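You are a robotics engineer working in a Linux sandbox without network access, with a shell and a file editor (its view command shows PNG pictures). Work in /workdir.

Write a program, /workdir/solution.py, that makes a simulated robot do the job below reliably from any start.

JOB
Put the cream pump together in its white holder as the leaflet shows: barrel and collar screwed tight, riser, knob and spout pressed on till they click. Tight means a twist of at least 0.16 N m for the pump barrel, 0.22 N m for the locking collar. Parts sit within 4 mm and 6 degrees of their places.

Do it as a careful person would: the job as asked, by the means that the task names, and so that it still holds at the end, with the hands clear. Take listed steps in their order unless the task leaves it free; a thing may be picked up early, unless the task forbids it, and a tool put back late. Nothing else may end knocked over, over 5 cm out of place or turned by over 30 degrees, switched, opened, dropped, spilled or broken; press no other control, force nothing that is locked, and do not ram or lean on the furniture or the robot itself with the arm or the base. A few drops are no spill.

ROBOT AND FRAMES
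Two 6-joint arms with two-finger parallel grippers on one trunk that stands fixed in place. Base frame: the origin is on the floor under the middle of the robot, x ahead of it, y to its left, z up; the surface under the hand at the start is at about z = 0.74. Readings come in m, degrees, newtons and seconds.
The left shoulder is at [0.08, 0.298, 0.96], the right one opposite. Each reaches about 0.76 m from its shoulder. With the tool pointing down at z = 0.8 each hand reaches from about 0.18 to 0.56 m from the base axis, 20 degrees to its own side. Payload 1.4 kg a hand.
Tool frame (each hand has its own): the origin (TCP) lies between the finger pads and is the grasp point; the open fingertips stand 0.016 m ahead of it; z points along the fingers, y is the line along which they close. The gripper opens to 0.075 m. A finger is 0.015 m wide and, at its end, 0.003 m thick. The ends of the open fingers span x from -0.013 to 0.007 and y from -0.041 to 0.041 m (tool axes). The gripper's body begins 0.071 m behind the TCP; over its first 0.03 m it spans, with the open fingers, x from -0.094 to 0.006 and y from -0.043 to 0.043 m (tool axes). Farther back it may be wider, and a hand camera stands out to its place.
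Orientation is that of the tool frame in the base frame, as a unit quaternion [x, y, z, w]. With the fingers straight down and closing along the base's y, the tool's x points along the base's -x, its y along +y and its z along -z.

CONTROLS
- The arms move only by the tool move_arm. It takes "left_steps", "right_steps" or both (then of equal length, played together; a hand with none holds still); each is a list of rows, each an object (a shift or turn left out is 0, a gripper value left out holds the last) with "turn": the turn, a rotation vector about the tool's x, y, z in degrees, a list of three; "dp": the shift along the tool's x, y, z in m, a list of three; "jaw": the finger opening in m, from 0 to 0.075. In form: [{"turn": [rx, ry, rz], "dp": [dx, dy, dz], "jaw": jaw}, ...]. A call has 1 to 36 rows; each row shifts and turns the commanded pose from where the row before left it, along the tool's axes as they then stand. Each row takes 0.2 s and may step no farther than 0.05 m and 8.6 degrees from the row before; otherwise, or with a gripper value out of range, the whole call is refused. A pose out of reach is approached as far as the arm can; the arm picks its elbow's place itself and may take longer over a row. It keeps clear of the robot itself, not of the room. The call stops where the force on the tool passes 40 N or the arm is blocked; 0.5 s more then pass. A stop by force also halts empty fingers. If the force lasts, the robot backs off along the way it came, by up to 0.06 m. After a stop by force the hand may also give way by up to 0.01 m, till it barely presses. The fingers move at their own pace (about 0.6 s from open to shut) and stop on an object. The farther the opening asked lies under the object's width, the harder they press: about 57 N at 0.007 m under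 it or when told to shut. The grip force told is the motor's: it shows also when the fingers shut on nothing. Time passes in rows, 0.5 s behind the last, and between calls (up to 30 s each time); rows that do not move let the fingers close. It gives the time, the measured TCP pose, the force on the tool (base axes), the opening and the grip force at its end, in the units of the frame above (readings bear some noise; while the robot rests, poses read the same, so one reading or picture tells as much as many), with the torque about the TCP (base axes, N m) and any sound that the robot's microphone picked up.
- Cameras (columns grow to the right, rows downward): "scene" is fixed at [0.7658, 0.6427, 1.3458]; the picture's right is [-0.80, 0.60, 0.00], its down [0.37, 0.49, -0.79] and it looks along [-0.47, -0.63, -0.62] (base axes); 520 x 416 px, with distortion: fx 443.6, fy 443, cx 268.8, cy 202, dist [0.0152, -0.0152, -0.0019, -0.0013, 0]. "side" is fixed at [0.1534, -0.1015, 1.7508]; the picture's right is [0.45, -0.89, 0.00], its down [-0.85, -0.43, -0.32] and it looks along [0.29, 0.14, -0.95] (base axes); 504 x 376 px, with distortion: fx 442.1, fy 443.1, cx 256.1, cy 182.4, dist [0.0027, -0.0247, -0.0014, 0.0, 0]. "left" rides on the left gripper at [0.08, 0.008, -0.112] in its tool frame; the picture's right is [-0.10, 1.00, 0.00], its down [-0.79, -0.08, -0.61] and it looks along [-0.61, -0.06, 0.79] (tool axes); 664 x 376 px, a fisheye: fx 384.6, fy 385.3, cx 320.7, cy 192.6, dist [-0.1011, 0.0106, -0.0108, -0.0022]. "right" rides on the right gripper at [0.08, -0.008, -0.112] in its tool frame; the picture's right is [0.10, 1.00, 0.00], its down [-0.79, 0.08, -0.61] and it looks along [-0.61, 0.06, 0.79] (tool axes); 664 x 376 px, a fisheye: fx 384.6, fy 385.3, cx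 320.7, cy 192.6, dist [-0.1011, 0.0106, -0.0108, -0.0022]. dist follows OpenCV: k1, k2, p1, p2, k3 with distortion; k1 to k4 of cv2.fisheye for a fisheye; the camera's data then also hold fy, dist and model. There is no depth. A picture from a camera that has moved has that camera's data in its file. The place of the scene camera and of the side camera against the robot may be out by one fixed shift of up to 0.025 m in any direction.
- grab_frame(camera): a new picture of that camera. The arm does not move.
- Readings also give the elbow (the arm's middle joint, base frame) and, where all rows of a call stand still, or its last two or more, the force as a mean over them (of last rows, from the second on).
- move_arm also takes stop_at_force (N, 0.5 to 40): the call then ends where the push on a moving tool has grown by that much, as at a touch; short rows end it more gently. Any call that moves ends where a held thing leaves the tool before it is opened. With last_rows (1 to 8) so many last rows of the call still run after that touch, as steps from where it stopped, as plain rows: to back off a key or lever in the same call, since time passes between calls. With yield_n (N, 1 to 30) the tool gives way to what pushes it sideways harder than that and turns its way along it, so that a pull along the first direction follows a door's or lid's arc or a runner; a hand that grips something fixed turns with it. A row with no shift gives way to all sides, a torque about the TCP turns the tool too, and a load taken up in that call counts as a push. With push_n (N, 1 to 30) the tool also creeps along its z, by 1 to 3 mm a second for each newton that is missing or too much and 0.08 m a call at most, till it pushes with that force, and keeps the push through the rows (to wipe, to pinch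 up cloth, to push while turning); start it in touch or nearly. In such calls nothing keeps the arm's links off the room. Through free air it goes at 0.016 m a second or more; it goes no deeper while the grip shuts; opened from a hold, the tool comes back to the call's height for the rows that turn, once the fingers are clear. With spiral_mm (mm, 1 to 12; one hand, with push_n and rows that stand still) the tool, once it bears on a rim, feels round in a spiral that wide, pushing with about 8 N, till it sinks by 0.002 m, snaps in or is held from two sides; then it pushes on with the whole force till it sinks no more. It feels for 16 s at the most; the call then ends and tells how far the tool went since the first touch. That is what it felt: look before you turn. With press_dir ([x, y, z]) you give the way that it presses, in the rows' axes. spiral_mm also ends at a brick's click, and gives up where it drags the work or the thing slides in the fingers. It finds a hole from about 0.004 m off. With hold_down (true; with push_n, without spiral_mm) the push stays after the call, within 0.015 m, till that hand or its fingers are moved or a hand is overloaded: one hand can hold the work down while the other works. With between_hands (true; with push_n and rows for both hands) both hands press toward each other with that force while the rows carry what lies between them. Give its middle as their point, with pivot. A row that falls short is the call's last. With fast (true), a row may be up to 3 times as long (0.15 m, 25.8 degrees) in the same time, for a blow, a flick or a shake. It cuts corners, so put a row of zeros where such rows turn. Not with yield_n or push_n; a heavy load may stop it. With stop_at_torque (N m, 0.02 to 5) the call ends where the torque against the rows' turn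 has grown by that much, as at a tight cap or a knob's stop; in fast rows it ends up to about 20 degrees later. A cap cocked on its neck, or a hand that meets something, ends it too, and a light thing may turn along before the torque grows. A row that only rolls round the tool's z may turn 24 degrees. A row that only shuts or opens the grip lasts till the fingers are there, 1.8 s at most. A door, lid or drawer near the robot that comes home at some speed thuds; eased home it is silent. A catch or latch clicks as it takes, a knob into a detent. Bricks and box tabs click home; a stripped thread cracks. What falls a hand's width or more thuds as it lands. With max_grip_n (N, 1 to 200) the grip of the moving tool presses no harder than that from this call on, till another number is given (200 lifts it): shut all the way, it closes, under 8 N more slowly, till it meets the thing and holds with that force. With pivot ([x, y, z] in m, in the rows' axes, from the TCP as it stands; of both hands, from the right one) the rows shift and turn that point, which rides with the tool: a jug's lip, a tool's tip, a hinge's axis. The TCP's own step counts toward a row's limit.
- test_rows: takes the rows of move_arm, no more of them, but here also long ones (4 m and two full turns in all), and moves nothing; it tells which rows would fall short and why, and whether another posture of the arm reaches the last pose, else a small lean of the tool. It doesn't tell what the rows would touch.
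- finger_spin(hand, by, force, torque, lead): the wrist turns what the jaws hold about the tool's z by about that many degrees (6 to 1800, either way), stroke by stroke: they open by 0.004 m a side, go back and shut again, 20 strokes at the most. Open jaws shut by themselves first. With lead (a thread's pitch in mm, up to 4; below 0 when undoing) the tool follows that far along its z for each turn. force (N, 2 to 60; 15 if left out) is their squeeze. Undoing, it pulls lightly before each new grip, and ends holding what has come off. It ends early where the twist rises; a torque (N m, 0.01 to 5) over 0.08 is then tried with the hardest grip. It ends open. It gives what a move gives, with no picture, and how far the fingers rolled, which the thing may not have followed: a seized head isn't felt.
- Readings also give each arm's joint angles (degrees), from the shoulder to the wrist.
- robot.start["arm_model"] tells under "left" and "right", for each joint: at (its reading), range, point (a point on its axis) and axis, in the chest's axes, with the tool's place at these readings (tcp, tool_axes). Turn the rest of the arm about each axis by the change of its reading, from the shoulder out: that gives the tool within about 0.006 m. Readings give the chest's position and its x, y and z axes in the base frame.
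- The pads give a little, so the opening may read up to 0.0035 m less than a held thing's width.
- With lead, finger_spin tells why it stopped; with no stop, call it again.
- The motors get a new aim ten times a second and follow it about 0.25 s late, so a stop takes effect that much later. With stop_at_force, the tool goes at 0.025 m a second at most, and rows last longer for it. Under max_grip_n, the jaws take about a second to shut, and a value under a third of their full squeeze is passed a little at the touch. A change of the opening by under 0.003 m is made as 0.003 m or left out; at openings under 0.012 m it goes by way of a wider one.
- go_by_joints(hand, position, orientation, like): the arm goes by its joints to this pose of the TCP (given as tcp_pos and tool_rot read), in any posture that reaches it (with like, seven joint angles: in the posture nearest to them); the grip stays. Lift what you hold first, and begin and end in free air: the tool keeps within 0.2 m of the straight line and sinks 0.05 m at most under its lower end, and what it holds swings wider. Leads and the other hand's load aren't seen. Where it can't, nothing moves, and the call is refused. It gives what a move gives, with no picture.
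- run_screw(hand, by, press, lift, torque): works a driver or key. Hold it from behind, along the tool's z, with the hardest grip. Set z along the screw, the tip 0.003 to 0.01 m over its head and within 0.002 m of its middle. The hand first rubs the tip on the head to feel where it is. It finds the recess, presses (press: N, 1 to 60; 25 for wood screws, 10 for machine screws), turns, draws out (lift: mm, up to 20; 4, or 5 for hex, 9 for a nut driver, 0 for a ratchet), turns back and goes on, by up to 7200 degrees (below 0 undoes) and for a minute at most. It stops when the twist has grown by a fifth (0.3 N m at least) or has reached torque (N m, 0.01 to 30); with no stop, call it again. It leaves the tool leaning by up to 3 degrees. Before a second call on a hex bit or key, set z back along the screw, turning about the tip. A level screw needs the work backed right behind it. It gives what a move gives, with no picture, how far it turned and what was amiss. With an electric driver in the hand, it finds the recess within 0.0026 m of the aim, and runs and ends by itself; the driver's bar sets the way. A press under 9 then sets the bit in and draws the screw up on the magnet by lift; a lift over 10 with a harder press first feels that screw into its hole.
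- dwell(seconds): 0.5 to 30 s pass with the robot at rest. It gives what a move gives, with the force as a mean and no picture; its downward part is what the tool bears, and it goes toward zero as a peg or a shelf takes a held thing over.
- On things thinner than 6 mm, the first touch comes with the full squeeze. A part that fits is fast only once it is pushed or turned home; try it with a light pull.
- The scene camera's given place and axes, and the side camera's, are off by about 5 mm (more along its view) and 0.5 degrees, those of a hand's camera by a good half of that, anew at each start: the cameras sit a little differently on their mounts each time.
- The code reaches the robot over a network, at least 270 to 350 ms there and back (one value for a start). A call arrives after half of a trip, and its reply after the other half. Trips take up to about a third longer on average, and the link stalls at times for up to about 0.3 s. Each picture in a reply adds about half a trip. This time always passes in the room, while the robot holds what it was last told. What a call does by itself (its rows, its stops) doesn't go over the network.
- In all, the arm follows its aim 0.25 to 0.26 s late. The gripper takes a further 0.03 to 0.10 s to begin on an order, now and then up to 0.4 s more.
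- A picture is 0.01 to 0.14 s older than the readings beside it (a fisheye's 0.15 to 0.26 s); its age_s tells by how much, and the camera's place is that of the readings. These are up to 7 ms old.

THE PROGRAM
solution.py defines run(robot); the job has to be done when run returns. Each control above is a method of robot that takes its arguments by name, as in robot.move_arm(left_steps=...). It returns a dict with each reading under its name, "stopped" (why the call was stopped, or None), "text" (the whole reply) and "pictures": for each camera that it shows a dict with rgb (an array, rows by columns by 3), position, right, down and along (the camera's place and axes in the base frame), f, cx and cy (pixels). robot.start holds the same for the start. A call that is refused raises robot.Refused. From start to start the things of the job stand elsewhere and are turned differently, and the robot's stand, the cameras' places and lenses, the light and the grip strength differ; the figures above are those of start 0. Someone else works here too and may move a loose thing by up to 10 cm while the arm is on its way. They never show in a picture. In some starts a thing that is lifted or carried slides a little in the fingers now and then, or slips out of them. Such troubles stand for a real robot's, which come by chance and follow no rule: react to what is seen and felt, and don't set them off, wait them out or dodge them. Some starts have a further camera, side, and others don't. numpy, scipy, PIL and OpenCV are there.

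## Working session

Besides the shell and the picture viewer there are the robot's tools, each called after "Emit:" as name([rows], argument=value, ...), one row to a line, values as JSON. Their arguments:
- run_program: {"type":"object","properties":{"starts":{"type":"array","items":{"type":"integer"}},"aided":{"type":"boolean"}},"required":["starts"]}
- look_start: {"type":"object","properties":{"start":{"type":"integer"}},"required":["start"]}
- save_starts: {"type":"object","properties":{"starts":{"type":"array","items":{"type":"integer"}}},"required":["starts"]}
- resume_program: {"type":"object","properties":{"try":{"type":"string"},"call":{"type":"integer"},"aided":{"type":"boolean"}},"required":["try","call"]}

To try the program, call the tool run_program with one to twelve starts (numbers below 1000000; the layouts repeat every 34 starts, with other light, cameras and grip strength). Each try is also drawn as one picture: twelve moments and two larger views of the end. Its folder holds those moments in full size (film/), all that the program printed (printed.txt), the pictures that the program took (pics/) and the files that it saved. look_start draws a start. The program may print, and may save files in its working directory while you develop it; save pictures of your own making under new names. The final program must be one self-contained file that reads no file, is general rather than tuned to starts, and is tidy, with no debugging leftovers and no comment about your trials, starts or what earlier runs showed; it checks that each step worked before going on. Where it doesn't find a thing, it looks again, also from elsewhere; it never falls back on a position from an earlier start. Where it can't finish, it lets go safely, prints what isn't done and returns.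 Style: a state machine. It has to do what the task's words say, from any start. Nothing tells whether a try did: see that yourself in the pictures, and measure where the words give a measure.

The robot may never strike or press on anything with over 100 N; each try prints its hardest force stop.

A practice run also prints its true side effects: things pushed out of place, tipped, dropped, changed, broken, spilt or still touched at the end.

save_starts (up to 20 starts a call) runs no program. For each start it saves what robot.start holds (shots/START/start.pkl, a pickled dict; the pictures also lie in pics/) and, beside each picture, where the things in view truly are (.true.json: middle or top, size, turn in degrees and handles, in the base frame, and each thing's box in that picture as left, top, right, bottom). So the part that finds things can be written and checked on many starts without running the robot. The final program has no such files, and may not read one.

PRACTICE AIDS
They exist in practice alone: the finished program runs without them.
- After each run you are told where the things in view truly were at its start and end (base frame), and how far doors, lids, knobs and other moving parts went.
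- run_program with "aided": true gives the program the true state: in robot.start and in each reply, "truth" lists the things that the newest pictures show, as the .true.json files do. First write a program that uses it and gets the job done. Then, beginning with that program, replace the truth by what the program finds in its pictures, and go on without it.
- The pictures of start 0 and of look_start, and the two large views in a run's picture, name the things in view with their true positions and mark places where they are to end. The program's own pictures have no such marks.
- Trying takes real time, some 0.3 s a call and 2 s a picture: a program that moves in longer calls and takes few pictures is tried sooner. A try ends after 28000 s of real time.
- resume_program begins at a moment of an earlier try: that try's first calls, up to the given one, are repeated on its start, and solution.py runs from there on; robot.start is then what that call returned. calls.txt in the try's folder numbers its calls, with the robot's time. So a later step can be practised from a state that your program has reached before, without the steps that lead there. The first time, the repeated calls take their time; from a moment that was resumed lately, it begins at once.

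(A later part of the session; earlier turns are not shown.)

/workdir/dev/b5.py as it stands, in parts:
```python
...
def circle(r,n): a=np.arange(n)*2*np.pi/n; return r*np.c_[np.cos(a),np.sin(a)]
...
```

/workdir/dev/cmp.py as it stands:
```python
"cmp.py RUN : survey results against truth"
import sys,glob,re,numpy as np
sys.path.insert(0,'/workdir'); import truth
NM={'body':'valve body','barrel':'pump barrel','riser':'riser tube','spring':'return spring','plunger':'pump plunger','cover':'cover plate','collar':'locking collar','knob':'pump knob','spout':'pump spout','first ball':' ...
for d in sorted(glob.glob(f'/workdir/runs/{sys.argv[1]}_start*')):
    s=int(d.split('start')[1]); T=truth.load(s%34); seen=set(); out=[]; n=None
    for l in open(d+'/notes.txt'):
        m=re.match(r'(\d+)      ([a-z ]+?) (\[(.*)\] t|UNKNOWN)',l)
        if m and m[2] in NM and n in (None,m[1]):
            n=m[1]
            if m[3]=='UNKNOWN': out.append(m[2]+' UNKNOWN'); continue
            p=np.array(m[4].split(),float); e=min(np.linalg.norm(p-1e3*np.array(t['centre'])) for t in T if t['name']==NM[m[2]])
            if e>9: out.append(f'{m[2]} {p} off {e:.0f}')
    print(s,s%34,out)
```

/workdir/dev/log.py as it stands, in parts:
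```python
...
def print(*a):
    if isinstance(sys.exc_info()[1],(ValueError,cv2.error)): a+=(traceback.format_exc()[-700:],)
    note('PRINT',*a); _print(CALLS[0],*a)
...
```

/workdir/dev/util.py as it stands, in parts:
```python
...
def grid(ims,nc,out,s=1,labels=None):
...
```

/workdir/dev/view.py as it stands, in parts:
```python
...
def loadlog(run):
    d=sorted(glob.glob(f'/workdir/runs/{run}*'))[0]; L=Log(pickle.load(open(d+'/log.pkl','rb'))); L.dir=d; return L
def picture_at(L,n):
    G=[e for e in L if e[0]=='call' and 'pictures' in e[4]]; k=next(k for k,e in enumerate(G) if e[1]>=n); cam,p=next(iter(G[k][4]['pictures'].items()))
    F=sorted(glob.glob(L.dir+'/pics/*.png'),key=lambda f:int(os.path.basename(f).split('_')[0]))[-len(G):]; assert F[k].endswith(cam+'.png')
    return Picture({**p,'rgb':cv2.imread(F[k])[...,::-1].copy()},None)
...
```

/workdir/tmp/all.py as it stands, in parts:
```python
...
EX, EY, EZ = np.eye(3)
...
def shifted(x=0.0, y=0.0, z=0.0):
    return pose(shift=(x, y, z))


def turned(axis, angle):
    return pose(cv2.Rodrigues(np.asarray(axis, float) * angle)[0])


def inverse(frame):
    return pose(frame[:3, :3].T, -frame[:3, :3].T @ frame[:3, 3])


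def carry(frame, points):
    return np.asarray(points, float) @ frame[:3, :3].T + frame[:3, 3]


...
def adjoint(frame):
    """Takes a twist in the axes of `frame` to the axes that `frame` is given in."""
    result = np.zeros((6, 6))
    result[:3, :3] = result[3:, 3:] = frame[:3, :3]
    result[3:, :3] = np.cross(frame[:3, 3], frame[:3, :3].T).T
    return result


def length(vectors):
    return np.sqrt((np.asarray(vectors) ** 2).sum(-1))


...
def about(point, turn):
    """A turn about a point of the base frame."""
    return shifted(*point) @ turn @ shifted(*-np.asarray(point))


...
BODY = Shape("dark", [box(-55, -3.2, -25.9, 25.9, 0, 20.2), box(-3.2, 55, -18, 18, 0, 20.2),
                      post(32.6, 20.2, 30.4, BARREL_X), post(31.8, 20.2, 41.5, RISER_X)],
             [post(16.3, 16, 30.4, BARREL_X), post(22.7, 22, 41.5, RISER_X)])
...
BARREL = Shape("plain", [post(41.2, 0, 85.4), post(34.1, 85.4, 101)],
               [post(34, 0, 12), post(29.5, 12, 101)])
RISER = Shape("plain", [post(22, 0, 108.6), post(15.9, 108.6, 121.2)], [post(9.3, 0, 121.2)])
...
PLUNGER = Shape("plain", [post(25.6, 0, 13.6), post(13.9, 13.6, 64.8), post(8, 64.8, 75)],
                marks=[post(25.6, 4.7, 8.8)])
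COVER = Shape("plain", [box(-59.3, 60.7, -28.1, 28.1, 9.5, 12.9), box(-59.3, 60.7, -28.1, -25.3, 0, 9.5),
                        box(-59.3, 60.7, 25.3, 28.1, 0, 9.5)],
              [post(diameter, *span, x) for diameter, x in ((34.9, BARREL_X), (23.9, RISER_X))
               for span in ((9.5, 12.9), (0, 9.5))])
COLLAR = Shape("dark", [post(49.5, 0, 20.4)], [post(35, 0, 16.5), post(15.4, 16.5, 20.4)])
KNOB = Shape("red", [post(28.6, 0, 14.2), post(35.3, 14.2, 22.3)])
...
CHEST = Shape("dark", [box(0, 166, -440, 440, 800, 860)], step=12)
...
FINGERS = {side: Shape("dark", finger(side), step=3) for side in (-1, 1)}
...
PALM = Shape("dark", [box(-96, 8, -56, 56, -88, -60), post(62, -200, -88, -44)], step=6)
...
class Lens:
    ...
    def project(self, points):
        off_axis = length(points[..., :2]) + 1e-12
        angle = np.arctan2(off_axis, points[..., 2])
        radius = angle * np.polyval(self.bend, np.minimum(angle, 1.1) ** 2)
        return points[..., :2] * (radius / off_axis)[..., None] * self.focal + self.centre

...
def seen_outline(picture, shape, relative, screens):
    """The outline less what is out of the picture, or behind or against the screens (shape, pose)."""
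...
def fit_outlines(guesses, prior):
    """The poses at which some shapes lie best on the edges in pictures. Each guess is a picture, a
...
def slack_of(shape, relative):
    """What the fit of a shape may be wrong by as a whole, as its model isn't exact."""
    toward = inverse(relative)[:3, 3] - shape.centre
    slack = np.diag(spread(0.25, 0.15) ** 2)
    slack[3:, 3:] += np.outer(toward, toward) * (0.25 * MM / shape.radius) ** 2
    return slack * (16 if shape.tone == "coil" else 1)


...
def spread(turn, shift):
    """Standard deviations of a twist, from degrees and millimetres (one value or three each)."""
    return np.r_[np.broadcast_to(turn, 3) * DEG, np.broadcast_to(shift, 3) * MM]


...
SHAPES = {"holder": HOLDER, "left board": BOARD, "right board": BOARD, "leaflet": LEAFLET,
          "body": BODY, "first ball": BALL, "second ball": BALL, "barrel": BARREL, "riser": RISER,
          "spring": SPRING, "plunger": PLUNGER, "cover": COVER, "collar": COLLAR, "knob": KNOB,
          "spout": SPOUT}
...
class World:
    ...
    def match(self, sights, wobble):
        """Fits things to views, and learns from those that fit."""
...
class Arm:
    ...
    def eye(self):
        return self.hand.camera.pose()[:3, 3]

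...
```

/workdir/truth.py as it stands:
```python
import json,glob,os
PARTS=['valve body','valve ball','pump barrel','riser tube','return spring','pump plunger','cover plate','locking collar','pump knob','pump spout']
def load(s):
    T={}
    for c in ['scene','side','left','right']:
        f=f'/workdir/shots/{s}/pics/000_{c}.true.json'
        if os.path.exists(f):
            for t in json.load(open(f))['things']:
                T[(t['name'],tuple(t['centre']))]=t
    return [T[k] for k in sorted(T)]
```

```bash
cd /workdir/dev && sleep 20; cat > c3.py <<'EOF'
from lib import *
O=[o for f in glob.glob('/workdir/tmp/slides_*.pkl') for o in pickle.load(open(f,'rb'))]
print(len(O))
for run,n,name,share,R in O:
    sh=R[:,0]/(R[:,1]+.5); z=(R[:,0]-0.3*R[:,1])/np.sqrt(R[:,1]+10); k=z.argmax()
    if abs(R[k,2])>3.5 or sh[0]<0.45: print(run[:3],run[9:],n,name,'s0 %.2f/%.0f z%.1f d%.0f'%(sh[0],R[0,1],z[0],R[0,2]),'| best %.2f/%.0f z%.1f d%.1f a%.1f'%(sh[k],R[k,1],z[k],R[k,2],R[k,3]))
EOF
python c3.py
```

```text
565
041 102 93 first ball s0 0.58/8 z0.6 d3 | best 0.61/8 z0.7 d4.4 a0.3
041 102 96 first ball s0 0.74/8 z0.9 d5 | best 0.74/8 z1.0 d5.4 a1.2
041 102 117 second ball s0 0.51/9 z0.5 d1 | best 0.56/9 z0.6 d9.2 a1.1
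041 103 91 first ball s0 0.69/9 z0.9 d5 | best 0.69/9 z0.9 d5.4 a0.1
041 103 412 spring s0 0.50/36 z1.1 d5 | best 0.50/36 z1.1 d5.1 a1.1
041 103 790 spout s0 0.42/78 z1.0 d0 | best 0.42/79 z1.1 d0.5 a0.3
041 104 89 first ball s0 0.45/10 z0.4 d-1 | best 0.45/9 z0.4 d-0.9 a0.4
041 104 111 second ball s0 0.39/9 z0.2 d1 | best 0.39/9 z0.2 d0.9 a0.1
041 105 95 second ball s0 0.42/9 z0.3 d1 | best 0.42/9 z0.3 d1.2 a0.4
041 105 177 first ball s0 0.52/8 z0.5 d7 | best 0.54/9 z0.5 d7.7 a1.3
041 105 180 first ball s0 0.61/9 z0.7 d7 | best 0.63/9 z0.7 d7.9 a1.1
041 105 210 second ball s0 0.41/9 z0.3 d4 | best 0.56/9 z0.6 d15.4 a1.2
041 105 448 spring s0 0.41/35 z0.6 d0 | best 0.41/35 z0.6 d0.1 a0.8
041 105 838 spout s0 0.42/81 z1.0 d0 | best 0.42/81 z1.0 d0.5 a0.5
041 106 97 first ball s0 0.52/9 z0.5 d4 | best 0.53/9 z0.5 d5.5 a0.5
041 106 99 first ball s0 0.59/8 z0.6 d5 | best 0.60/9 z0.7 d5.8 a1.2
041 106 123 second ball s0 0.29/9 z0.0 d-1 | best 0.36/10 z0.2 d6.6 a0.3
041 106 717 spout s0 0.45/82 z1.3 d1 | best 0.45/81 z1.3 d0.8 a1.4
041 107 55 body s0 0.17/104 z-1.3 d-1 | best 0.17/103 z-1.3 d-0.8 a0.3
041 107 57 body s0 0.43/104 z1.3 d-1 | best 0.44/102 z1.4 d16.4 a4.3
041 107 143 second ball s0 0.49/9 z0.5 d3 | best 0.49/9 z0.5 d3.5 a0.9
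041 107 145 second ball s0 0.55/9 z0.6 d4 | best 0.55/9 z0.6 d4.0 a0.2
041 107 376 spring s0 0.52/28 z1.1 d5 | best 0.58/31 z1.4 d17.2 a1.3
041 107 473 cover s0 0.73/222 z6.2 d6 | best 0.73/222 z6.2 d5.6 a1.6
041 111 107 first ball s0 0.67/9 z0.8 d8 | best 0.69/9 z0.9 d8.6 a0.5
041 116 58 body s0 0.42/111 z1.2 d-0 | best 0.42/111 z1.2 d-0.3 a0.3
041 116 97 first ball s0 0.43/9 z0.3 d-2 | best 0.44/9 z0.3 d-1.5 a0.7
041 116 368 spring s0 0.41/36 z0.6 d1 | best 0.45/38 z0.9 d8.3 a3.8
041 127 91 first ball s0 0.65/9 z0.8 d3 | best 0.66/9 z0.8 d3.6 a1.1
041 127 341 spring s0 0.37/34 z0.4 d-1 | best 0.37/34 z0.4 d-1.3 a0.4
041 127 343 spring s0 0.42/35 z0.7 d-3 | best 0.42/35 z0.7 d-2.7 a2.0
041 127 380 plunger s0 0.13/86 z-1.5 d1 | best 0.13/86 z-1.5 d1.9 a0.9
041 129 98 body s0 0.40/109 z1.0 d-1 | best 0.41/103 z1.0 d17.9 a4.0
041 129 142 first ball s0 0.59/8 z0.6 d7 | best 0.52/13 z0.7 d19.3 a1.2
041 129 558 plunger s0 0.65/55 z2.4 d5 | best 0.65/55 z2.4 d5.0 a8.0
041 129 743 collar s0 0.34/77 z0.3 d2 | best 0.34/77 z0.3 d2.4 a2.5
041 129 956 spout s0 0.44/82 z1.2 d1 | best 0.44/82 z1.2 d0.8 a1.4
041 131 164 first ball s0 0.34/8 z0.1 d1 | best 0.34/8 z0.1 d1.5 a1.0
041 133 55 second ball s0 0.53/9 z0.5 d4 | best 0.54/9 z0.5 d5.6 a1.5
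041 133 57 second ball s0 0.65/9 z0.8 d7 | best 0.67/8 z0.8 d8.0 a1.4
041 133 114 first ball s0 0.53/8 z0.5 d5 | best 0.53/8 z0.5 d5.7 a0.8
041 133 116 first ball s0 0.67/8 z0.8 d5 | best 0.68/8 z0.8 d6.4 a1.1
041 133 138 second ball s0 0.57/9 z0.6 d-3 | best 0.65/8 z0.8 d8.0 a1.6
051 109 86 first ball s0 0.45/9 z0.4 d-0 | best 0.45/9 z0.4 d-0.0 a0.0
051 109 116 second ball s0 0.58/9 z0.6 d3 | best 0.59/9 z0.6 d4.1 a1.0
051 109 146 barrel s0 0.72/94 z3.9 d4 | best 0.72/94 z3.9 d4.1 a0.2
051 110 54 first ball s0 0.51/9 z0.5 d5 | best 0.52/9 z0.5 d5.3 a0.5
051 110 117 first ball s0 0.51/9 z0.5 d4 | best 0.51/9 z0.5 d4.5 a0.6
051 110 119 first ball s0 0.72/9 z0.9 d8 | best 0.72/9 z0.9 d8.5 a1.3
051 110 145 second ball s0 0.57/9 z0.6 d4 | best 0.57/9 z0.6 d3.9 a0.0
051 112 384 spring s0 0.48/36 z1.0 d1 | best 0.49/36 z1.0 d17.1 a1.2
051 112 431 plunger s0 0.16/78 z-1.1 d2 | best 0.16/78 z-1.1 d2.8 a0.3
051 112 808 spout s0 0.44/80 z1.2 d1 | best 0.44/80 z1.2 d0.8 a1.3
051 113 78 body s0 0.43/109 z1.3 d-1 | best 0.43/108 z1.3 d-1.1 a0.2
051 113 80 body s0 0.42/110 z1.3 d-1 | best 0.43/109 z1.3 d-0.6 a0.1
051 113 204 barrel s0 0.44/74 z1.1 d0 | best 0.44/74 z1.1 d0.2 a1.3
051 113 206 barrel s0 0.38/75 z0.7 d0 | best 0.38/75 z0.7 d0.5 a2.3
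051 113 512 spring s0 0.67/26 z1.6 d6 | best 0.68/26 z1.7 d6.6 a0.5
051 113 514 spring s0 0.61/27 z1.4 d5 | best 0.64/25 z1.5 d9.5 a2.8
051 114 401 spring s0 0.44/36 z0.8 d0 | best 0.44/36 z0.8 d0.1 a1.8
051 114 883 spout s0 0.41/80 z0.9 d1 | best 0.41/79 z1.0 d0.7 a0.6
051 115 197 second ball s0 0.58/9 z0.6 d4 | best 0.58/9 z0.6 d4.1 a0.9
051 115 486 spring s0 0.36/37 z0.4 d1 | best 0.36/37 z0.4 d0.7 a1.9
051 115 488 spring s0 0.38/45 z0.5 d-1 | best 0.38/45 z0.5 d-1.0 a0.5
051 115 634 cover s0 0.65/228 z5.2 d5 | best 0.65/228 z5.2 d5.4 a2.0
051 122 103 first ball s0 0.70/9 z0.9 d4 | best 0.70/9 z0.9 d3.7 a0.1
051 122 130 second ball s0 0.43/10 z0.3 d1 | best 0.43/9 z0.3 d2.0 a0.3
051 122 133 second ball s0 0.55/9 z0.6 d4 | best 0.56/9 z0.6 d5.4 a1.2
051 122 513 collar s0 0.39/72 z0.7 d6 | best 0.39/71 z0.7 d6.1 a2.7
051 123 86 first ball s0 0.66/9 z0.8 d7 | best 0.66/9 z0.8 d6.7 a0.1
051 123 376 spring s0 0.30/29 z0.0 d2 | best 0.33/29 z0.1 d0.6 a0.5
051 123 378 spring s0 0.43/22 z0.5 d8 | best 0.54/25 z1.0 d2.7 a4.6
051 123 445 spring s0 0.48/25 z0.8 d6 | best 0.52/23 z0.9 d6.0 a1.9
051 123 675 cover s0 0.23/224 z-1.1 d-4 | best 0.23/224 z-1.1 d-4.0 a3.7
051 125 298 riser s0 0.41/84 z1.0 d4 | best 0.60/78 z2.6 d24.4 a0.7
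051 125 300 riser s0 0.42/88 z1.1 d-2 | best 0.64/78 z2.9 d24.4 a2.3
051 125 306 riser s0 0.42/81 z1.1 d1 | best 0.63/75 z2.7 d22.4 a7.7
051 125 309 riser s0 0.25/82 z-0.4 d1 | best 0.25/82 z-0.4 d1.1 a1.1
051 125 824 spout s0 0.39/85 z0.8 d0 | best 0.39/85 z0.8 d0.3 a1.0
051 130 86 first ball s0 0.44/9 z0.3 d2 | best 0.45/9 z0.4 d2.4 a0.4
051 130 88 first ball s0 0.49/9 z0.5 d4 | best 0.49/9 z0.5 d3.9 a0.1
051 130 835 spout s0 0.43/81 z1.1 d1 | best 0.43/81 z1.1 d0.6 a0.6
051 132 59 body s0 0.41/81 z1.0 d-0 | best 0.41/81 z1.0 d-0.3 a0.7
051 132 93 first ball s0 0.59/9 z0.6 d6 | best 0.60/9 z0.7 d7.7 a1.3
051 132 129 second ball s0 0.54/9 z0.6 d4 | best 0.54/9 z0.6 d3.7 a0.4
051 132 131 second ball s0 0.56/8 z0.6 d3 | best 0.57/8 z0.6 d3.8 a0.7
051 132 357 spring s0 0.47/33 z0.9 d2 | best 0.48/34 z0.9 d3.9 a0.4
051 132 749 spout s0 0.43/75 z1.1 d1 | best 0.43/75 z1.1 d0.6 a1.4
```

```bash
cd /workdir/dev && cat > c4.py <<'EOF'
from view import *
R=[]
for a in sys.argv[1:]:
    run,s,n=a.split(':'); L=loadlog(f'{run}_start{s}'); n=int(n)
    print(a,[e[2].strip()[:80] for e in L if e[0]=='note' and n<=e[1]<=n+3 and ('look' in e[2] or 'NOT' in e[2])][:4])
    p=picture_at(L,n); F=[e for e in L if e[0]=='fit' and e[1]==n][-1]; sh=SHAPES[F[3]]
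    hand=inverse(F[8])@F[10]; scr=[(PALM,hand)]+[(FINGERS[s],hand@shifted(y=s*F[9]/2)) for s in (-1,1)]
    im=cv2.resize(p.rgb,None,fx=1.2,fy=1.2,interpolation=cv2.INTER_CUBIC)
    for u in (p.project(carry(F[11],seen_outline(p,sh,F[11],scr).points))+.5)*1.2-.5: cv2.circle(im,tuple((u*16).astype(int)),12,(0,255,0),-1,cv2.LINE_AA,4)
    R.append((im[:,170:620].copy(),a+' %.2f'%F[6]))
grid([r[0] for r in R],4,'/workdir/tmp/a.png',1,[r[1] for r in R])
EOF
python c4.py 041:107:55 041:127:380 051:112:431 051:123:675 041:129:743 051:113:206 051:122:513 051:123:376
```

```text
041:107:55 ['look r body 0.73/9 [165.3 -70.2   0.2 -24.2  25.5  38.3]', 'look r body 0.63/70 [165.6 -69.8  -0.1 -23.2  25.4  37.2]', 'look r holder 0.56/199 body 0.62/70 [ 0.2 -0.4 -0.6  2.8 -1.9 27.7]']
041:127:380 ['look r plunger 0.34/28 [ 137.6 -105.7  -12.1    9.2   -0.    57.6]', 'NOT SEEN', 'look r plunger 0.54/79 [ 138.2 -106.   -10.5    6.9    0.1   58.6]', 'look r barrel 0.52/68 plunger 0.55/78 [  0.7   0.7  29.9  -0.3  -1.7 117.4]']
051:112:431 ['look l plunger 0.54/21 [-151.1  -86.5   13.1    7.5   -0.3   58.6]', 'look l plunger 0.58/79 [-152.4  -87.2    9.8    4.6   -0.4   59. ]', 'look l barrel 0.59/61 plunger 0.58/79 [ -1.7  -2.7 165.8   0.   -3.9 121.3]']
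051:123:675 ['look r cover 0.23/224 [-178.1   -0.1   22.1    1.9   -0.1   19.3]', 'look r body 0.12/9 cover 0.72/211 [ -0.3 -15.1   0.5  -0.2   3.2 161.7]', 'look l body 0.36/21 cover 0.64/106 [  0.4 -15.1   0.4  -0.1   3.9 160.6]']
041:129:743 ['look r collar 0.49/42 [-43.1 163.   -4.3  -3.8   0.1  20.7]', 'look r collar 0.53/77 [-42.9 162.3  -4.9  -4.3   0.2  21.3]']
051:113:206 ['look r barrel 0.38/76 [-91.5 -91.6  51.2  59.6  -0.2  40.8]', 'NOT SEEN', 'look r body 0.00/0 barrel 0.38/75 [  -0.4   -0.7 -107.1  -21.3    2.4   48.2]', 'look l body 0.64/63 barrel 0.54/45 [   1.5   -1.3 -107.1  -20.2    2.9   46.2]']
051:122:513 ['look r collar 0.49/69 [148.1  87.1  21.7  -4.4   0.   25. ]', 'look r collar 0.56/77 [148.7  89.2  23.5  -4.2  -0.6  24.5]']
051:123:376 ['look r spring 0.32/30 [-97.4  97.7 -45.4 -35.6  -0.   36.1]', 'NOT SEEN', 'look r spring 0.62/17 [-94.2  95.7 -49.1 -39.4   0.8  33. ]', 'look r barrel 0.59/36 spring 0.64/17 [  5.1  -2.2 -88.7   3.3  -2.3 115.3]']
```

View /workdir/tmp/a.png

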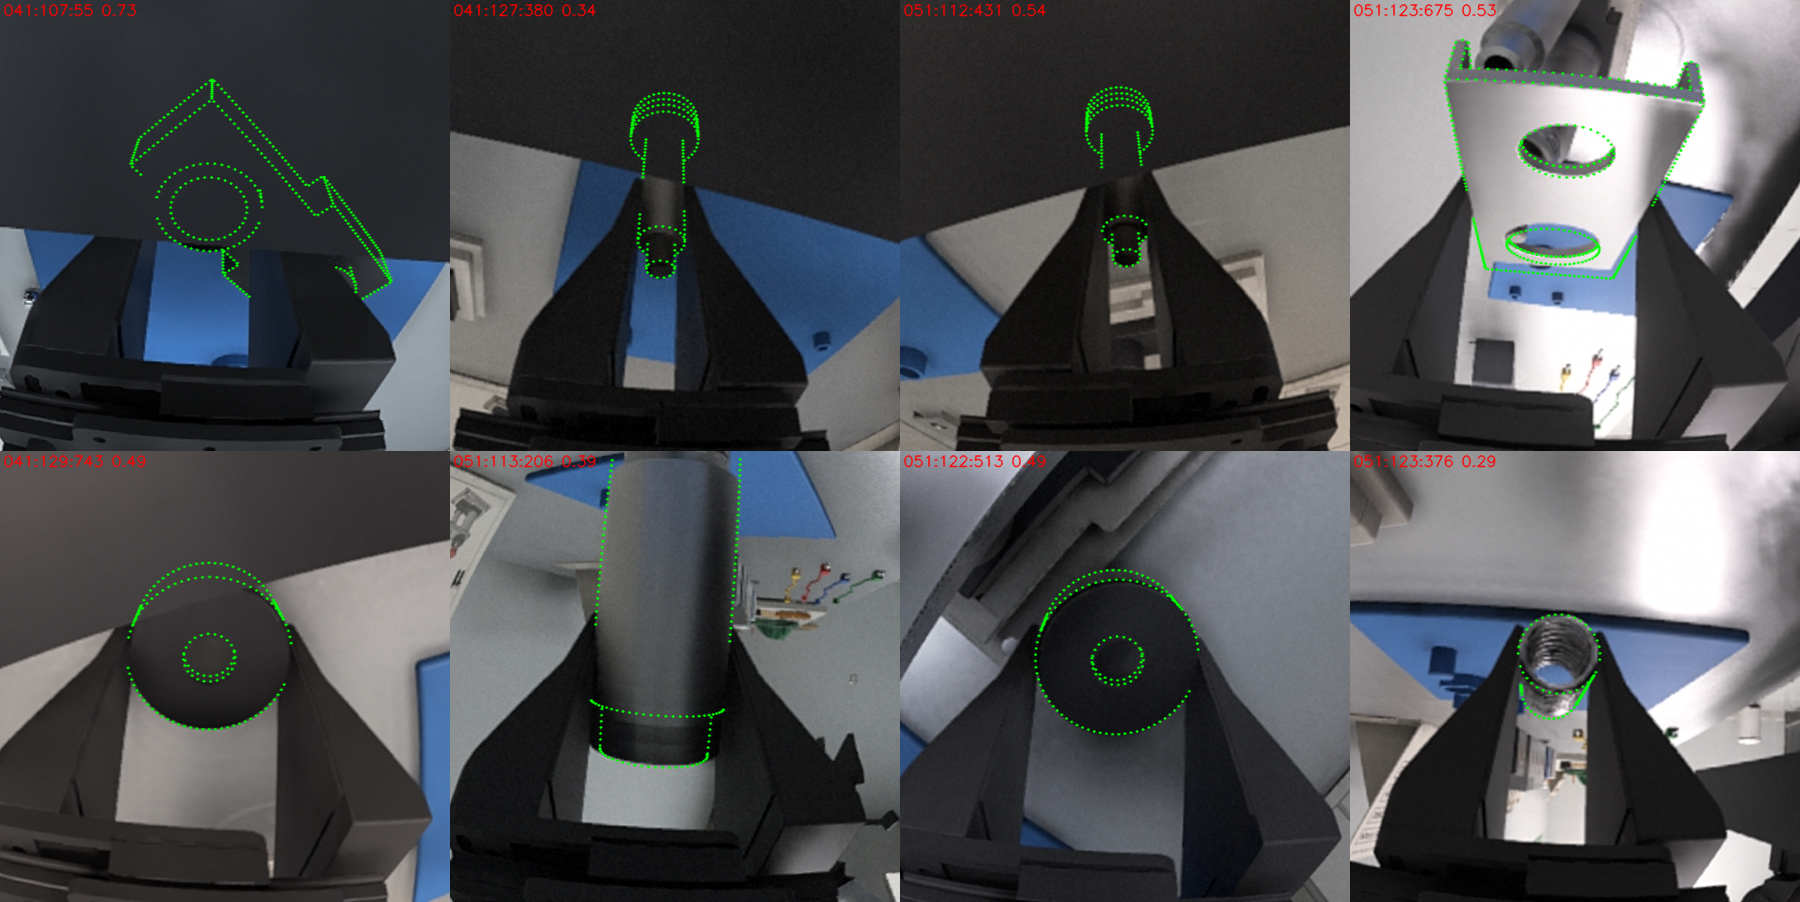

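```bash
cd /workdir && awk '$1>=190 && $1<=256' runs/051_start113/notes.txt | cut -c1-170 | head -40; echo; awk '$1>=44 && $1<=54 || $1>=570 && $1<=584' runs/051_start115/notes.txt | grep -v "^44      " | cut -c1-170; echo;  awk '$1>=664 && $1<=845' runs/051_start123/notes.txt | grep -v "    look" | cut -c1-170
```

```text
194     look r barrel 0.55/113 barrel [ 262. -158.  759.] t89 y1
194 == plan barrel t=391 cpu=87 mem=342
194   plan barrel [ 262. -158.  759.] t89 y1 | right cost 3.6 at [ 0.  0. 70.] tilt 29>60 seat
194 == fetch barrel t=391 cpu=89 mem=342
196     look r barrel 0.44/77 barrel [ 262. -160.  760.] t89 y1
198     look r barrel 0.41/85 barrel [ 262. -159.  760.] t89 y1
200     look r barrel 0.44/89 barrel [ 262. -159.  760.] t88 y1
202   < grip strain [ 0.6  0.  -0.2] F [-2.  0. -0.] gap 39.5 off [-0.  -0.  -0.3 -0.   0.1  0.3]
204     look r barrel 0.44/74 [-91.5 -91.6  51.2  59.6  -0.2  40.9]
204 == insert barrel t=409 cpu=90 mem=342
206     look r barrel 0.38/76 [-91.5 -91.6  51.2  59.6  -0.2  40.8]
206     NOT SEEN
207     look r body 0.00/0 barrel 0.38/75 [  -0.4   -0.7 -107.1  -21.3    2.4   48.2]
208   < watch left True
209     look l body 0.64/63 barrel 0.54/45 [   1.5   -1.3 -107.1  -20.2    2.9   46.2]
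213     look r body 0.00/0 barrel 0.40/75 [   0.1   -0.1 -107.   -29.     0.5   37.8]
214     look l body 0.55/54 barrel 0.56/42 [   1.3    0.2 -107.1  -27.7    1.3   37.7]
217     look r body 0.00/0 barrel 0.42/75 [   0.1    0.2 -106.9  -29.9   -0.2   38.2]
218     look l body 0.55/54 barrel 0.57/42 [   0.4    0.3 -106.9  -30.1    0.1   38.1]
222     look r body 0.00/0 barrel 0.42/75 [  -0.2    0.3 -106.9  -30.7    1.1   38.8]
223     look l body 0.55/55 barrel 0.54/40 [   0.2    0.4 -106.9  -30.6    1.4   38.8]
224   < align None [ 0.2  0.1 -0.   0.1  0.1 17.9] strain [-0.1  0.1 -0.1] F [-0. -0. -2.] gap 39.5
224   < offer None [ 0.2  0.1 -0.   0.1  0.1 17.9] strain [-0.1  0.1 -0.1] F [-0. -0. -2.] gap 39.5
226   < lower True [-0.2  0.2  0.  -0.7 -1.4 11.5] strain [0.9 0.9 4.4] F [-1. -1.  5.] gap 39.5
226 == fasten barrel t=440 cpu=93 mem=342
252   > move_arm None heard: thud
254 PRINT Setback: the barrel slipped out of the fingers.
254 == recover barrel t=490 cpu=93 mem=342
254 == survey barrel t=490 cpu=93 mem=342

44 == plan body t=107 cpu=46 mem=339
44   plan body [559. 357. 765.] t4 y101 | left cost 6.4 at [35.  0. 33.] tilt 4>0 ('to', array([498., 136., 748.]), np.float64(1.0))
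44 == fetch body t=107 cpu=49 mem=353
46     look l body 0.72/79 body [560. 356. 765.] t4 y101
48     look l body 0.70/94 body [559. 356. 765.] t4 y101
50     look l body 0.69/101 body [559. 356. 765.] t4 y102
52   < grip strain [-0.4  0.1 -1.1] F [ 1. -0.  0.] gap 30.7 off [-0.   0.  -0.2  0.   0.1  0.7]
53   > move_arm stopped in row 3 (left hand): the held thing left the tool; the commanded pose is now the measured one stopped in row 3 (left hand): the held thing left t
53 PRINT Setback: the body slipped out of the fingers.
53 == recover body t=152 cpu=49 mem=353
53 == survey body t=152 cpu=49 mem=353
571     look r barrel 0.48/77 plunger 0.58/26 [-0.3 -0.2 -0.  -0.3 -0.5 65.3]
571   < measure True [-0.3 -0.2  0.  -0.3 -0.5  0.5] strain [-0.2 -0.2 -0.2] F [ 5. -3. -1.] gap 23.8
571 == advance plunger t=1051 cpu=127 mem=392
571 PRINT The plunger is in place.
571 == plan cover t=1051 cpu=127 mem=392
571   plan cover [ 382. -271.  752.] t6 y-4 | right cost 2.9 at [3. 0. 8.] tilt 14>20 seat
571 == fetch cover t=1051 cpu=128 mem=392
574     look r cover 0.63/220 cover [ 383. -271.  752.] t8 y-4
576     look r cover 0.64/242 cover [ 383. -271.  752.] t7 y-4
578     look r cover 0.63/238 cover [ 382. -271.  752.] t7 y-4
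580   < grip strain [-0.2  0.  -0.2] F [-1. -0.  2.] gap 55.5 off [ 0.   0.1 -0.  -0.1  0.   0.2]
582     look r cover 0.62/230 [ -1.2 159.7   3.1   1.3  -0.6  11.6]
582 == insert cover t=1072 cpu=129 mem=392
583   > move_arm stopped in row 6 (right hand): the held thing left the tool; the commanded pose is now the measured one stopped in row 6 (right hand): the held thing lef
583 PRINT Setback: the cover slipped out of the fingers.
583 == recover cover t=1076 cpu=130 mem=392
583 == survey cover t=1076 cpu=130 mem=392

672   < peck False [-0.2  0.5  0.2  0.3  0.8 19.8] strain [1.5 1.5 7.7] F [-1.  0. 15.] gap 55.3
672   < lower False [-0.2  0.5  0.2  0.3  0.8 19.8] strain [1.5 1.5 7.7] F [-1.  0. 15.] gap 55.3
677   < watch left True
694   < align None [ 0.2  0.   0.2 -0.1  0.8 62.5] strain [ 0.3  0.1 -0.2] F [-1.  0. -3.] gap 55.3
694   < offer None [ 0.2  0.   0.2 -0.1  0.8 62.5] strain [ 0.3  0.1 -0.2] F [-1.  0. -3.] gap 55.3
696   > peck [ 1.3  0.8  0.2 -2.3  3.3 56.7] strain [2.3 2.  4.5] F [1. 0. 4.] gap 55.3
711   < align None [-0.1  0.   0.3  0.1 -0.5 62.6] strain [-0.2 -0.1  0. ] F [ 4.  1. -0.] gap 55.3
712   < peck True [ 1.4  0.8  0.4 -3.4  7.  55.2] strain [6.1 3.5 3.3] F [4. 1. 4.] gap 55.3
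713   > peck [ 1.9  1.4  0.3 -5.6  8.3 54.3] strain [7.  5.5 5.2] F [4. 0. 6.] gap 55.3
726   < align None [-0.2 -0.4 -0.  -0.1 -0.5 59.5] strain [-0.2  0.1  0.1] F [-3. -1. -2.] gap 55.3
750   < peck False [ 1.7  1.1 -0.1 -1.8 -0.1 55.9] strain [8.6 6.2 6.7] F [2. 1. 5.] gap 55.3
750   < lower False [ 1.7  1.1 -0.1 -1.8 -0.1 55.9] strain [8.6 6.2 6.7] F [2. 1. 5.] gap 55.3
755   < watch left True
770   < align None [ 0.1  0.1  0.1  0.1 -0.1 63. ] strain [-0.  -0.1  0. ] F [-2.  0. -3.] gap 55.3
770   < offer None [ 0.1  0.1  0.1  0.1 -0.1 63. ] strain [-0.  -0.1  0. ] F [-2.  0. -3.] gap 55.3
774   > peck [ 2.   0.8  0.4 -3.4  8.6 48.2] strain [6.7 3.6 4.7] F [2. 1. 4.] gap 55.3
792   < align None [ 1.6  1.8  0.5 -5.4  5.  54.9] strain [1.7 2.1 1.2] F [ 3. -1. 13.] gap 55.3
793   < peck True [ 0.8  0.7 -0.  -3.1  4.5 55. ] strain [3.9 3.4 3.2] F [ 1. -0. 14.] gap 55.3
794   > peck [ 1.2  1.3  0.2 -4.6  5.4 54. ] strain [4.6 4.8 5. ] F [ 2. -0. 17.] gap 55.3
810   < align None [ 0.2  0.   0.1 -0.2 -0.3 58.3] strain [-0.2  0.1 -0. ] F [-1. -0.  6.] gap 55.3
834   < peck False [ 2.4  0.6  0.1 -1.4  0.3 56. ] strain [9.  5.4 7. ] F [ 4.  1. 13.] gap 55.3
834   < lower False [ 2.4  0.6  0.1 -1.4  0.3 56. ] strain [9.  5.4 7. ] F [ 4.  1. 13.] gap 55.3
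837 PRINT Setback: the cover does not go in.
837 == recover cover t=1382 cpu=155 mem=369
841 PRINT Setback: the right hand met something.
841 == recover cover t=1395 cpu=155 mem=369
```

```bash
cd /workdir/dev && cat > c5.py <<'EOF'
"c5.py RUN a b : moves"
from view import *
L=loadlog(sys.argv[1]); a,b=map(int,sys.argv[2:4]); TQ={e[1]:e[2] for e in L if e[0]=='torque'}
for e in L:
    if e[0]=='call' and a<=e[1]<=b and e[2]=='move_arm':
        r=e[4]; h='left' if 'left_steps' in e[3] else 'right'; rows=e[3][h+'_steps']
        print(e[1],h[0],len(rows),'%.0f'%sum(length(x['turn']) for x in rows),np.round(r[h+'_joint angles']).astype(int)[[0,1,3,4,5,6]],np.round(r[h+'_force']).astype(int),'Tz',r[h+'_wrist_torque'][2],'%.2f'%TQ.get(e[1],0),'gap',round(r[h+'_finger_gap']*1e3,1),(np.array(r[h+'_tcp_pos'])*1e3).round(1),r.get('heard',''))
EOF
python c5.py 051_start113 224 254; python view.py 051_start113 209,218,222,223 barrel
```

```text
224 r 1 0 [ 19  18 132 -13  44 -32] [ 0  0 -2] Tz 0.06 0.00 gap 39.5 [392.2 -73.8 853.2] 
225 r 3 0 [ 19  19 133 -14  44 -32] [ 0 -1  1] Tz 0.06 0.00 gap 39.5 [391.1 -73.8 848.2] 
226 r 2 0 [ 19  19 133 -16  43 -32] [-1 -1  5] Tz -0.04 0.00 gap 39.5 [393.1 -72.9 846.7] 
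227 l 20 55 [-46 -13 109  63  92   2] [2 1 1] Tz 0.01 0.00 gap 74.9 [ 235.1  487.  1009.4] 
228 r 3 16 [ 23  17 142 -34  58 -16] [ 4 -1  0] Tz 0.04 0.05 gap 39.5 [395.1 -71.6 845.4] 
229 r 3 16 [ 30  15 147 -42  78  -4] [ 4  2 -3] Tz 0.1 0.11 gap 39.5 [394.9 -72.2 844.3] 
230 r 3 16 [ 37  14 148 -42  98   8] [ 2 -2 -2] Tz 0.09 0.09 gap 39.5 [394.5 -72.8 844.4] 
231 r 3 16 [ 43  15 144 -36 118  20] [ 0 -2  3] Tz 0.12 0.12 gap 39.5 [393.3 -73.6 844.9] 
232 r 3 16 [ 48  18 136 -19 134  36] [-1 -5  2] Tz 0.1 0.10 gap 39.5 [393.8 -74.2 846.7] 
233 r 3 16 [ 51  23 122   7 146  59] [ 0 -5  3] Tz 0.07 0.08 gap 39.5 [391.7 -73.8 848.8] 
234 r 3 16 [ 52  34 102  43 151  89] [-1 -6  1] Tz 0.04 0.05 gap 39.5 [392.1 -74.9 852.1] 
235 r 1 0 [ 52  34 102  44 151  89] [ 1  0 -3] Tz 0.0 0.00 gap 39.5 [391.6 -73.9 852.8] 
236 r 1 0 [ 52  34 102  44 151  90] [-1 -3  1] Tz 0.03 0.00 gap 51.4 [390.9 -72.3 853.3] 
237 r 23 157 [  17   50   76   81   31 -115] [-8 -1  1] Tz -0.05 0.00 gap 51.4 [394.9 -72.6 857.7] 
238 r 1 1 [  17   50   76   81   31 -115] [1 0 1] Tz -0.08 0.00 gap 51.4 [393.9 -73.  854.2] 
239 r 1 0 [  17   50   76   80   31 -115] [0 1 2] Tz 0.0 0.00 gap 51.4 [393.6 -74.1 853.4] 
240 r 1 0 [  17   50   77   80   31 -115] [ 5 -1  3] Tz 0.04 0.00 gap 39.5 [393.1 -73.  853.4] 
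241 r 3 16 [ 16  36 101  42  27 -84] [ 6 -1  4] Tz 0.05 0.05 gap 39.5 [394.  -70.7 849.4] 
242 r 3 16 [ 17  26 122   4  32 -53] [ 6 -1  2] Tz 0.09 0.09 gap 39.5 [396.1 -69.6 845.9] 
243 r 3 16 [ 20  20 135 -23  45 -30] [ 4  0 -1] Tz 0.05 0.06 gap 39.5 [398.7 -71.7 844.1] 
244 r 3 16 [ 24  17 144 -37  63 -15] [ 4 -1  1] Tz 0.1 0.11 gap 39.5 [399.7 -73.8 842.5] 
245 r 3 16 [ 31  15 148 -43  83  -3] [ 2 -1  3] Tz 0.07 0.08 gap 39.5 [397.7 -75.5 841.3] 
246 r 3 16 [ 38  15 148 -43 103   9] [-1 -3  3] Tz 0.09 0.08 gap 39.5 [395.3 -74.5 841.8] 
247 r 3 16 [ 45  17 143 -34 123  22] [-1 -5  4] Tz 0.1 0.10 gap 39.5 [395.5 -75.2 842.9] 
248 r 3 16 [ 49  20 134 -17 139  39] [ 0 -5  4] Tz 0.1 0.10 gap 39.5 [394.8 -76.1 844.7] 
249 r 3 16 [ 52  26 118  14 150  65] [ 1 -6  6] Tz 0.03 0.04 gap 39.5 [393.6 -77.  847.1] 
250 r 3 16 [ 52  38  98  52 153  96] [-1 -7  4] Tz 0.03 0.04 gap 39.5 [392.7 -78.  850.6] 
251 r 1 0 [ 52  38  97  52 152  96] [4 2 0] Tz 0.03 0.00 gap 39.5 [391.6 -76.7 851.4] 
252 r 1 0 [ 52  38  97  52 151  97] [ 0 -1 -1] Tz 0.01 0.00 gap 51.4 [389.7 -75.  848.6] thud
253 r 23 160 [  17   50   77   80   32 -114] [-7  0  1] Tz -0.03 0.00 gap 51.4 [393.1 -74.4 850.9] 
254 r 1 0 [  17   50   77   80   32 -114] [-3 -1  0] Tz -0.02 0.00 gap 0.0 [393.3 -74.2 849.6] 
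```

View /workdir/tmp/a.png

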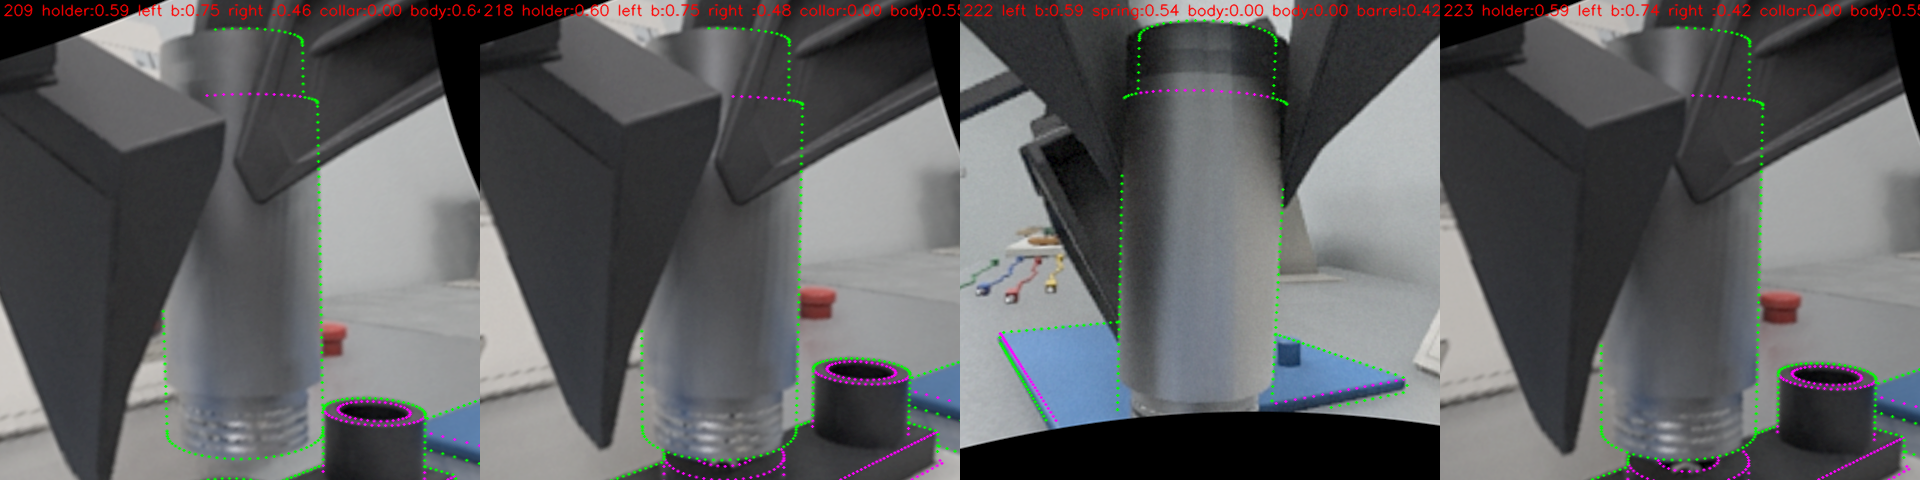

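```bash
cd /workdir && for d in runs/041_start* runs/051_start*; do grep -B1 "== fasten barrel" $d/notes.txt | grep "< lower" | cut -c1-120 | sed "s/^/${d:5} /"; done
```

```text
041_start102 170   < lower True [-0.  -0.1  0.   0.2 -0.3 12.7] strain [-0.2  0.3  3.6] F [-3.  2. -1.] gap 39.3
041_start103 225   < lower True [-0.2  0.  -0.   0.5 -0.3  9.4] strain [0.1 0.7 2.5] F [-1. -1.  3.] gap 40.6
041_start104 169   < lower True [-0.5  0.1  0.  -0.7 -2.5  9.7] strain [ 0.2 -1.7  2.7] F [-5.  5.  4.] gap 39.8
041_start105 272   < lower True [ 0.1 -0.3  0.   0.5 -0.8  8.9] strain [-0.1  0.8  2.7] F [ 5. -3.  6.] gap 40.2
041_start106 194   < lower True [-0.   0.1  0.   0.4  0.4  9.2] strain [0.4 0.6 2.2] F [4. 3. 6.] gap 39.5
041_start107 201   < lower True [-0.1  0.1 -0.  -0.2 -0.9  9.2] strain [-0.4 -0.6  2.2] F [-2.  2.  5.] gap 40.5
041_start111 193   < lower True [ 0.1 -0.  -0.  -0.7  0.6  9.9] strain [0.5 0.1 2.9] F [-3.  0. -0.] gap 40.7
041_start116 189   < lower True [-0.2 -0.2  0.  -0.5 -0.8  9. ] strain [ 0.2 -0.1  3. ] F [-1.  2.  4.] gap 39.2
041_start127 184   < lower True [-0.   0.   0.   0.5 -0.8  8.9] strain [-0.6  0.6  1.9] F [ 2. -1.  2.] gap 39.7
041_start129 229   < lower True [ 0.2  0.3  0.  -0.5  0.2  9.6] strain [-0.7  0.3  2.7] F [-1.  1.  4.] gap 40.6
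041_start133 188   < lower True [-0.4  0.9 -0.  -1.2 -0.9  9.6] strain [-0.6 -0.3  2.6] F [-3.  5.  8.] gap 40.4
051_start109 162   < lower True [ 0.   0.1  0.  -0.3  0.2  9. ] strain [ 0.1 -0.2  2. ] F [-2. -1.  4.] gap 40.6
051_start110 207   < lower True [ 0.1  0.2 -0.   0.3  0.6  9.3] strain [-0.4  0.6  2.3] F [-1.  0.  3.] gap 40.3
051_start112 200   < lower True [-0.2  0.2 -0.  -0.7 -0.7  9.8] strain [-0.3 -0.4  2.8] F [-6.  3.  2.] gap 40.4
051_start113 226   < lower True [-0.2  0.2  0.  -0.7 -1.4 11.5] strain [0.9 0.9 4.4] F [-1. -1.  5.] gap 39.5
051_start113 341   < lower True [ 0.1 -0.1  0.  -0.2 -0.1  9.1] strain [-0.  -0.1  2.1] F [1. 0. 1.] gap 39.9
051_start114 178   < lower True [ 0.2  0.   0.   0.3 -0.1  8.7] strain [0.1 0.9 1.8] F [-3. -2.  0.] gap 40.5
051_start115 274   < lower True [ 0.1 -0.   0.   0.   1.   8.8] strain [ 0.1 -0.7  1.8] F [-9. -6. -1.] gap 39.3
051_start122 180   < lower True [ 0.  -0.2  0.  -0.6  0.3  9.7] strain [-0.4 -0.9  2.7] F [-3.  4.  6.] gap 39.4
051_start123 197   < lower True [ 0.  -0.2 -0.   0.5  0.4  9. ] strain [0.2 0.3 2. ] F [ 2.  2. -0.] gap 39.4
051_start125 170   < lower True [-0.6 -0.2  0.   1.4 -2.7  9.5] strain [1.8 1.  2.5] F [-4.  3.  4.] gap 39.3
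051_start130 175   < lower True [-0.   0.2  0.   0.3 -0.8  9.3] strain [ 0.9 -0.3  2.6] F [-4.  3.  4.] gap 40.6
051_start132 179   < lower True [ 0.1 -0.  -0.  -0.7  0.8 10. ] strain [-0.4  0.5  3. ] F [-0.  0.  3.] gap 40.6
```

```bash
cd /workdir && awk '$1<=194' runs/051_start113/notes.txt | grep barrel | cut -c1-170; cd dev; python - <<'EOF'
from truth import *
EOF
python cmp.py 051_start113 2>&1 | tail -15
```

```text
44      barrel [221.  25. 761.] t90 y135
169 == plan barrel t=328 cpu=72 mem=342
169   plan barrel [221.  25. 761.] t90 y-133 | right cost 6.3 at [ 0.  0. 50.] tilt 10>10 ('to', array([ 266., -106.,  760.]), np.float64(0.0))
169 == fetch barrel t=328 cpu=85 mem=342
173     look r barrel 0.37/103 barrel [221.  25. 761.] t90 y-133
175     look r barrel 0.40/134 barrel [220.  26. 758.] t91 y-132
177     look r barrel 0.43/138 barrel [220.  26. 758.] t91 y-132
180     look r barrel 0.50/122 [-59.6  58.1 -74.3 -49.6  -1.3  -9.6]
180 == shift barrel t=367 cpu=86 mem=342
183     look r barrel 0.45/125 [-60.4  58.8 -73.8 -47.3  -1.4  -8.9]
194     look r barrel 0.55/113 barrel [ 262. -158.  759.] t89 y1
194 == plan barrel t=391 cpu=87 mem=342
194   plan barrel [ 262. -158.  759.] t89 y1 | right cost 3.6 at [ 0.  0. 70.] tilt 29>60 seat
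194 == fetch barrel t=391 cpu=89 mem=342
```

```bash
cd /workdir/dev && cat > c6.py <<'EOF'
"flip test: for each close look at a loose/held thing, support of the end-for-end pose"
from view import *
import os,re
FL={BARREL:[turned(EX,np.pi)],RISER:[turned(EX,np.pi)],COLLAR:[turned(EX,np.pi)],KNOB:[turned(EX,np.pi)],COVER:[turned(EZ,np.pi)],BODY:[turned(EZ,np.pi)],PLUNGER:[turned(EX,np.pi)]}
out=[]
for run in sorted(r for r in os.listdir('../runs') if r.startswith(tuple(sys.argv[1:]))):
    try: L=loadlog(run)
    except Exception: continue
    state=''
    for n in L:
        if n[0]=='note' and n[2].startswith('=='): state=n[2].split()[1]
        if n[0]=='note' and state=='fetch' and (m:=re.match(r'^    look [lr] ([a-z ]+) [\d.]+/\d+ ',n[2])):
            name=m.group(1); sh=SHAPES[name]
            if sh not in FL: continue
            p=picture_at(L,n[1]); e=[e for e in L if e[0]=='fit' and e[1]==n[1] and e[3]==name][-1]
            hand=inverse(e[8])@e[10]; scr=[(PALM,hand),(CHEST,inverse(e[8]))]+[(FINGERS[s],hand@shifted(y=s*e[9]/2)) for s in (-1,1)]
            res=[]
            for T in [np.eye(4)]+FL[sh]:
                rel=e[11]@about(sh.centre,T); A=adjoint(shifted(*sh.centre))
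                f,=fit_outlines([(p,sh,rel,scr)],A@np.diag(spread(1.5,1.5)**2)@A.T+slack_of(sh,rel)); res.append((f.support,f.expected))
            out.append((run,n[1],name,np.array(res)))
pickle.dump(out,open('/workdir/tmp/flips_%s.pkl'%sys.argv[1],'wb'))
EOF
(timeout 560 python c6.py 051 > /dev/null 2>../tmp/e1.txt &); timeout 560 python c6.py 041 2>&1 | tail -3; sleep 10; cat ../tmp/e1.txt; cat > c7.py <<'EOF'
from lib import *
O=[o for f in glob.glob('/workdir/tmp/flips_*.pkl') for o in pickle.load(open(f,'rb'))]
D={}
for run,n,name,R in O:
    z=(R[:,0]-0.3*R[:,1])/np.sqrt(R[:,1]+10); D.setdefault(name,[]).append(z[0]-z[1])
    if z[0]-z[1]<0.4: print(run[:3],run[9:],n,name,(R[:,0]/R[:,1]).round(2),R[:,1].round(),z.round(1))
for k,v in D.items(): print(k,len(v),np.percentile(v,[0,5,25,50]).round(1))
EOF
python c7.py
```

```text
051 109 474 collar [0.54 0.52] [36. 37.] [1.3 1.2]
051 112 427 plunger [nan nan] [0. 0.] [0. 0.]
051 112 468 cover [0.04 0.07] [137. 142.] [-2.9 -2.7]
051 112 470 cover [0.06 0.06] [231. 230.] [-3.6 -3.5]
051 113 73 body [nan nan] [0. 0.] [0. 0.]
051 113 173 barrel [0.43 0.52] [101. 103.] [1.2 2.1]
051 113 175 barrel [0.4  0.54] [134. 136.] [1.1 2.7]
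051 113 177 barrel [0.44 0.62] [138. 141.] [1.6 3.7]
051 113 180 barrel [0.5 0.6] [121. 124.] [2.1 3.2]
051 113 196 barrel [0.44 0.65] [77. 77.] [1.2 2.9]
051 113 198 barrel [0.42 0.6 ] [85. 86.] [1.  2.7]
051 113 200 barrel [0.44 0.58] [89. 90.] [1.2 2.5]
051 113 204 barrel [0.44 0.64] [74. 69.] [1.1 2.6]
051 122 152 barrel [0.54 0.49] [60. 62.] [1.7 1.4]
051 122 155 barrel [0.58 0.53] [86. 87.] [2.4 2. ]
051 122 157 barrel [0.56 0.53] [90. 93.] [2.3 2.1]
051 125 298 riser [0.38 0.4 ] [84. 81.] [0.7 0.9]
051 125 596 collar [0.5  0.45] [71. 79.] [1.6 1.2]
051 130 518 collar [0.42 0.42] [60. 63.] [0.8 0.9]
051 130 522 collar [0.18 0.17] [62. 68.] [-0.9 -1. ]
051 132 493 collar [0.51 0.47] [41. 42.] [1.2 1. ]
051 132 517 collar [0.43 0.38] [73. 80.] [1.1 0.7]
051 132 520 collar [0.41 0.36] [77. 85.] [0.9 0.6]
041 107 48 body [nan nan] [0. 0.] [0. 0.]
041 107 51 body [nan nan] [0. 0.] [0. 0.]
041 116 630 knob [0.84 0.72] [40. 58.] [3.1 3. ]
041 127 376 plunger [nan nan] [0. 0.] [0. 0.]
041 129 737 collar [0.87 0.87] [10. 10.] [1.2 1.2]
041 129 739 collar [nan nan] [0. 0.] [0. 0.]
041 129 743 collar [0.5  0.44] [42. 44.] [1.1 0.8]
body 103 [0.  2.  3.9 4.7]
barrel 128 [-2.  -1.   1.3  1.7]
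riser 93 [-0.1  0.8  1.1  1.3]
plunger 100 [0.  1.6 2.5 2.8]
cover 122 [-0.2  2.5  3.2  3.7]
collar 100 [-0.   0.3  0.5  0.7]
knob 88 [0.1 1.3 1.7 2.1]/workdir/dev/c7.py:6: RuntimeWarning: invalid value encountered in divide
  if z[0]-z[1]<0.4: print(run[:3],run[9:],n,name,(R[:,0]/R[:,1]).round(2),R[:,1].round(),z.round(1))
```

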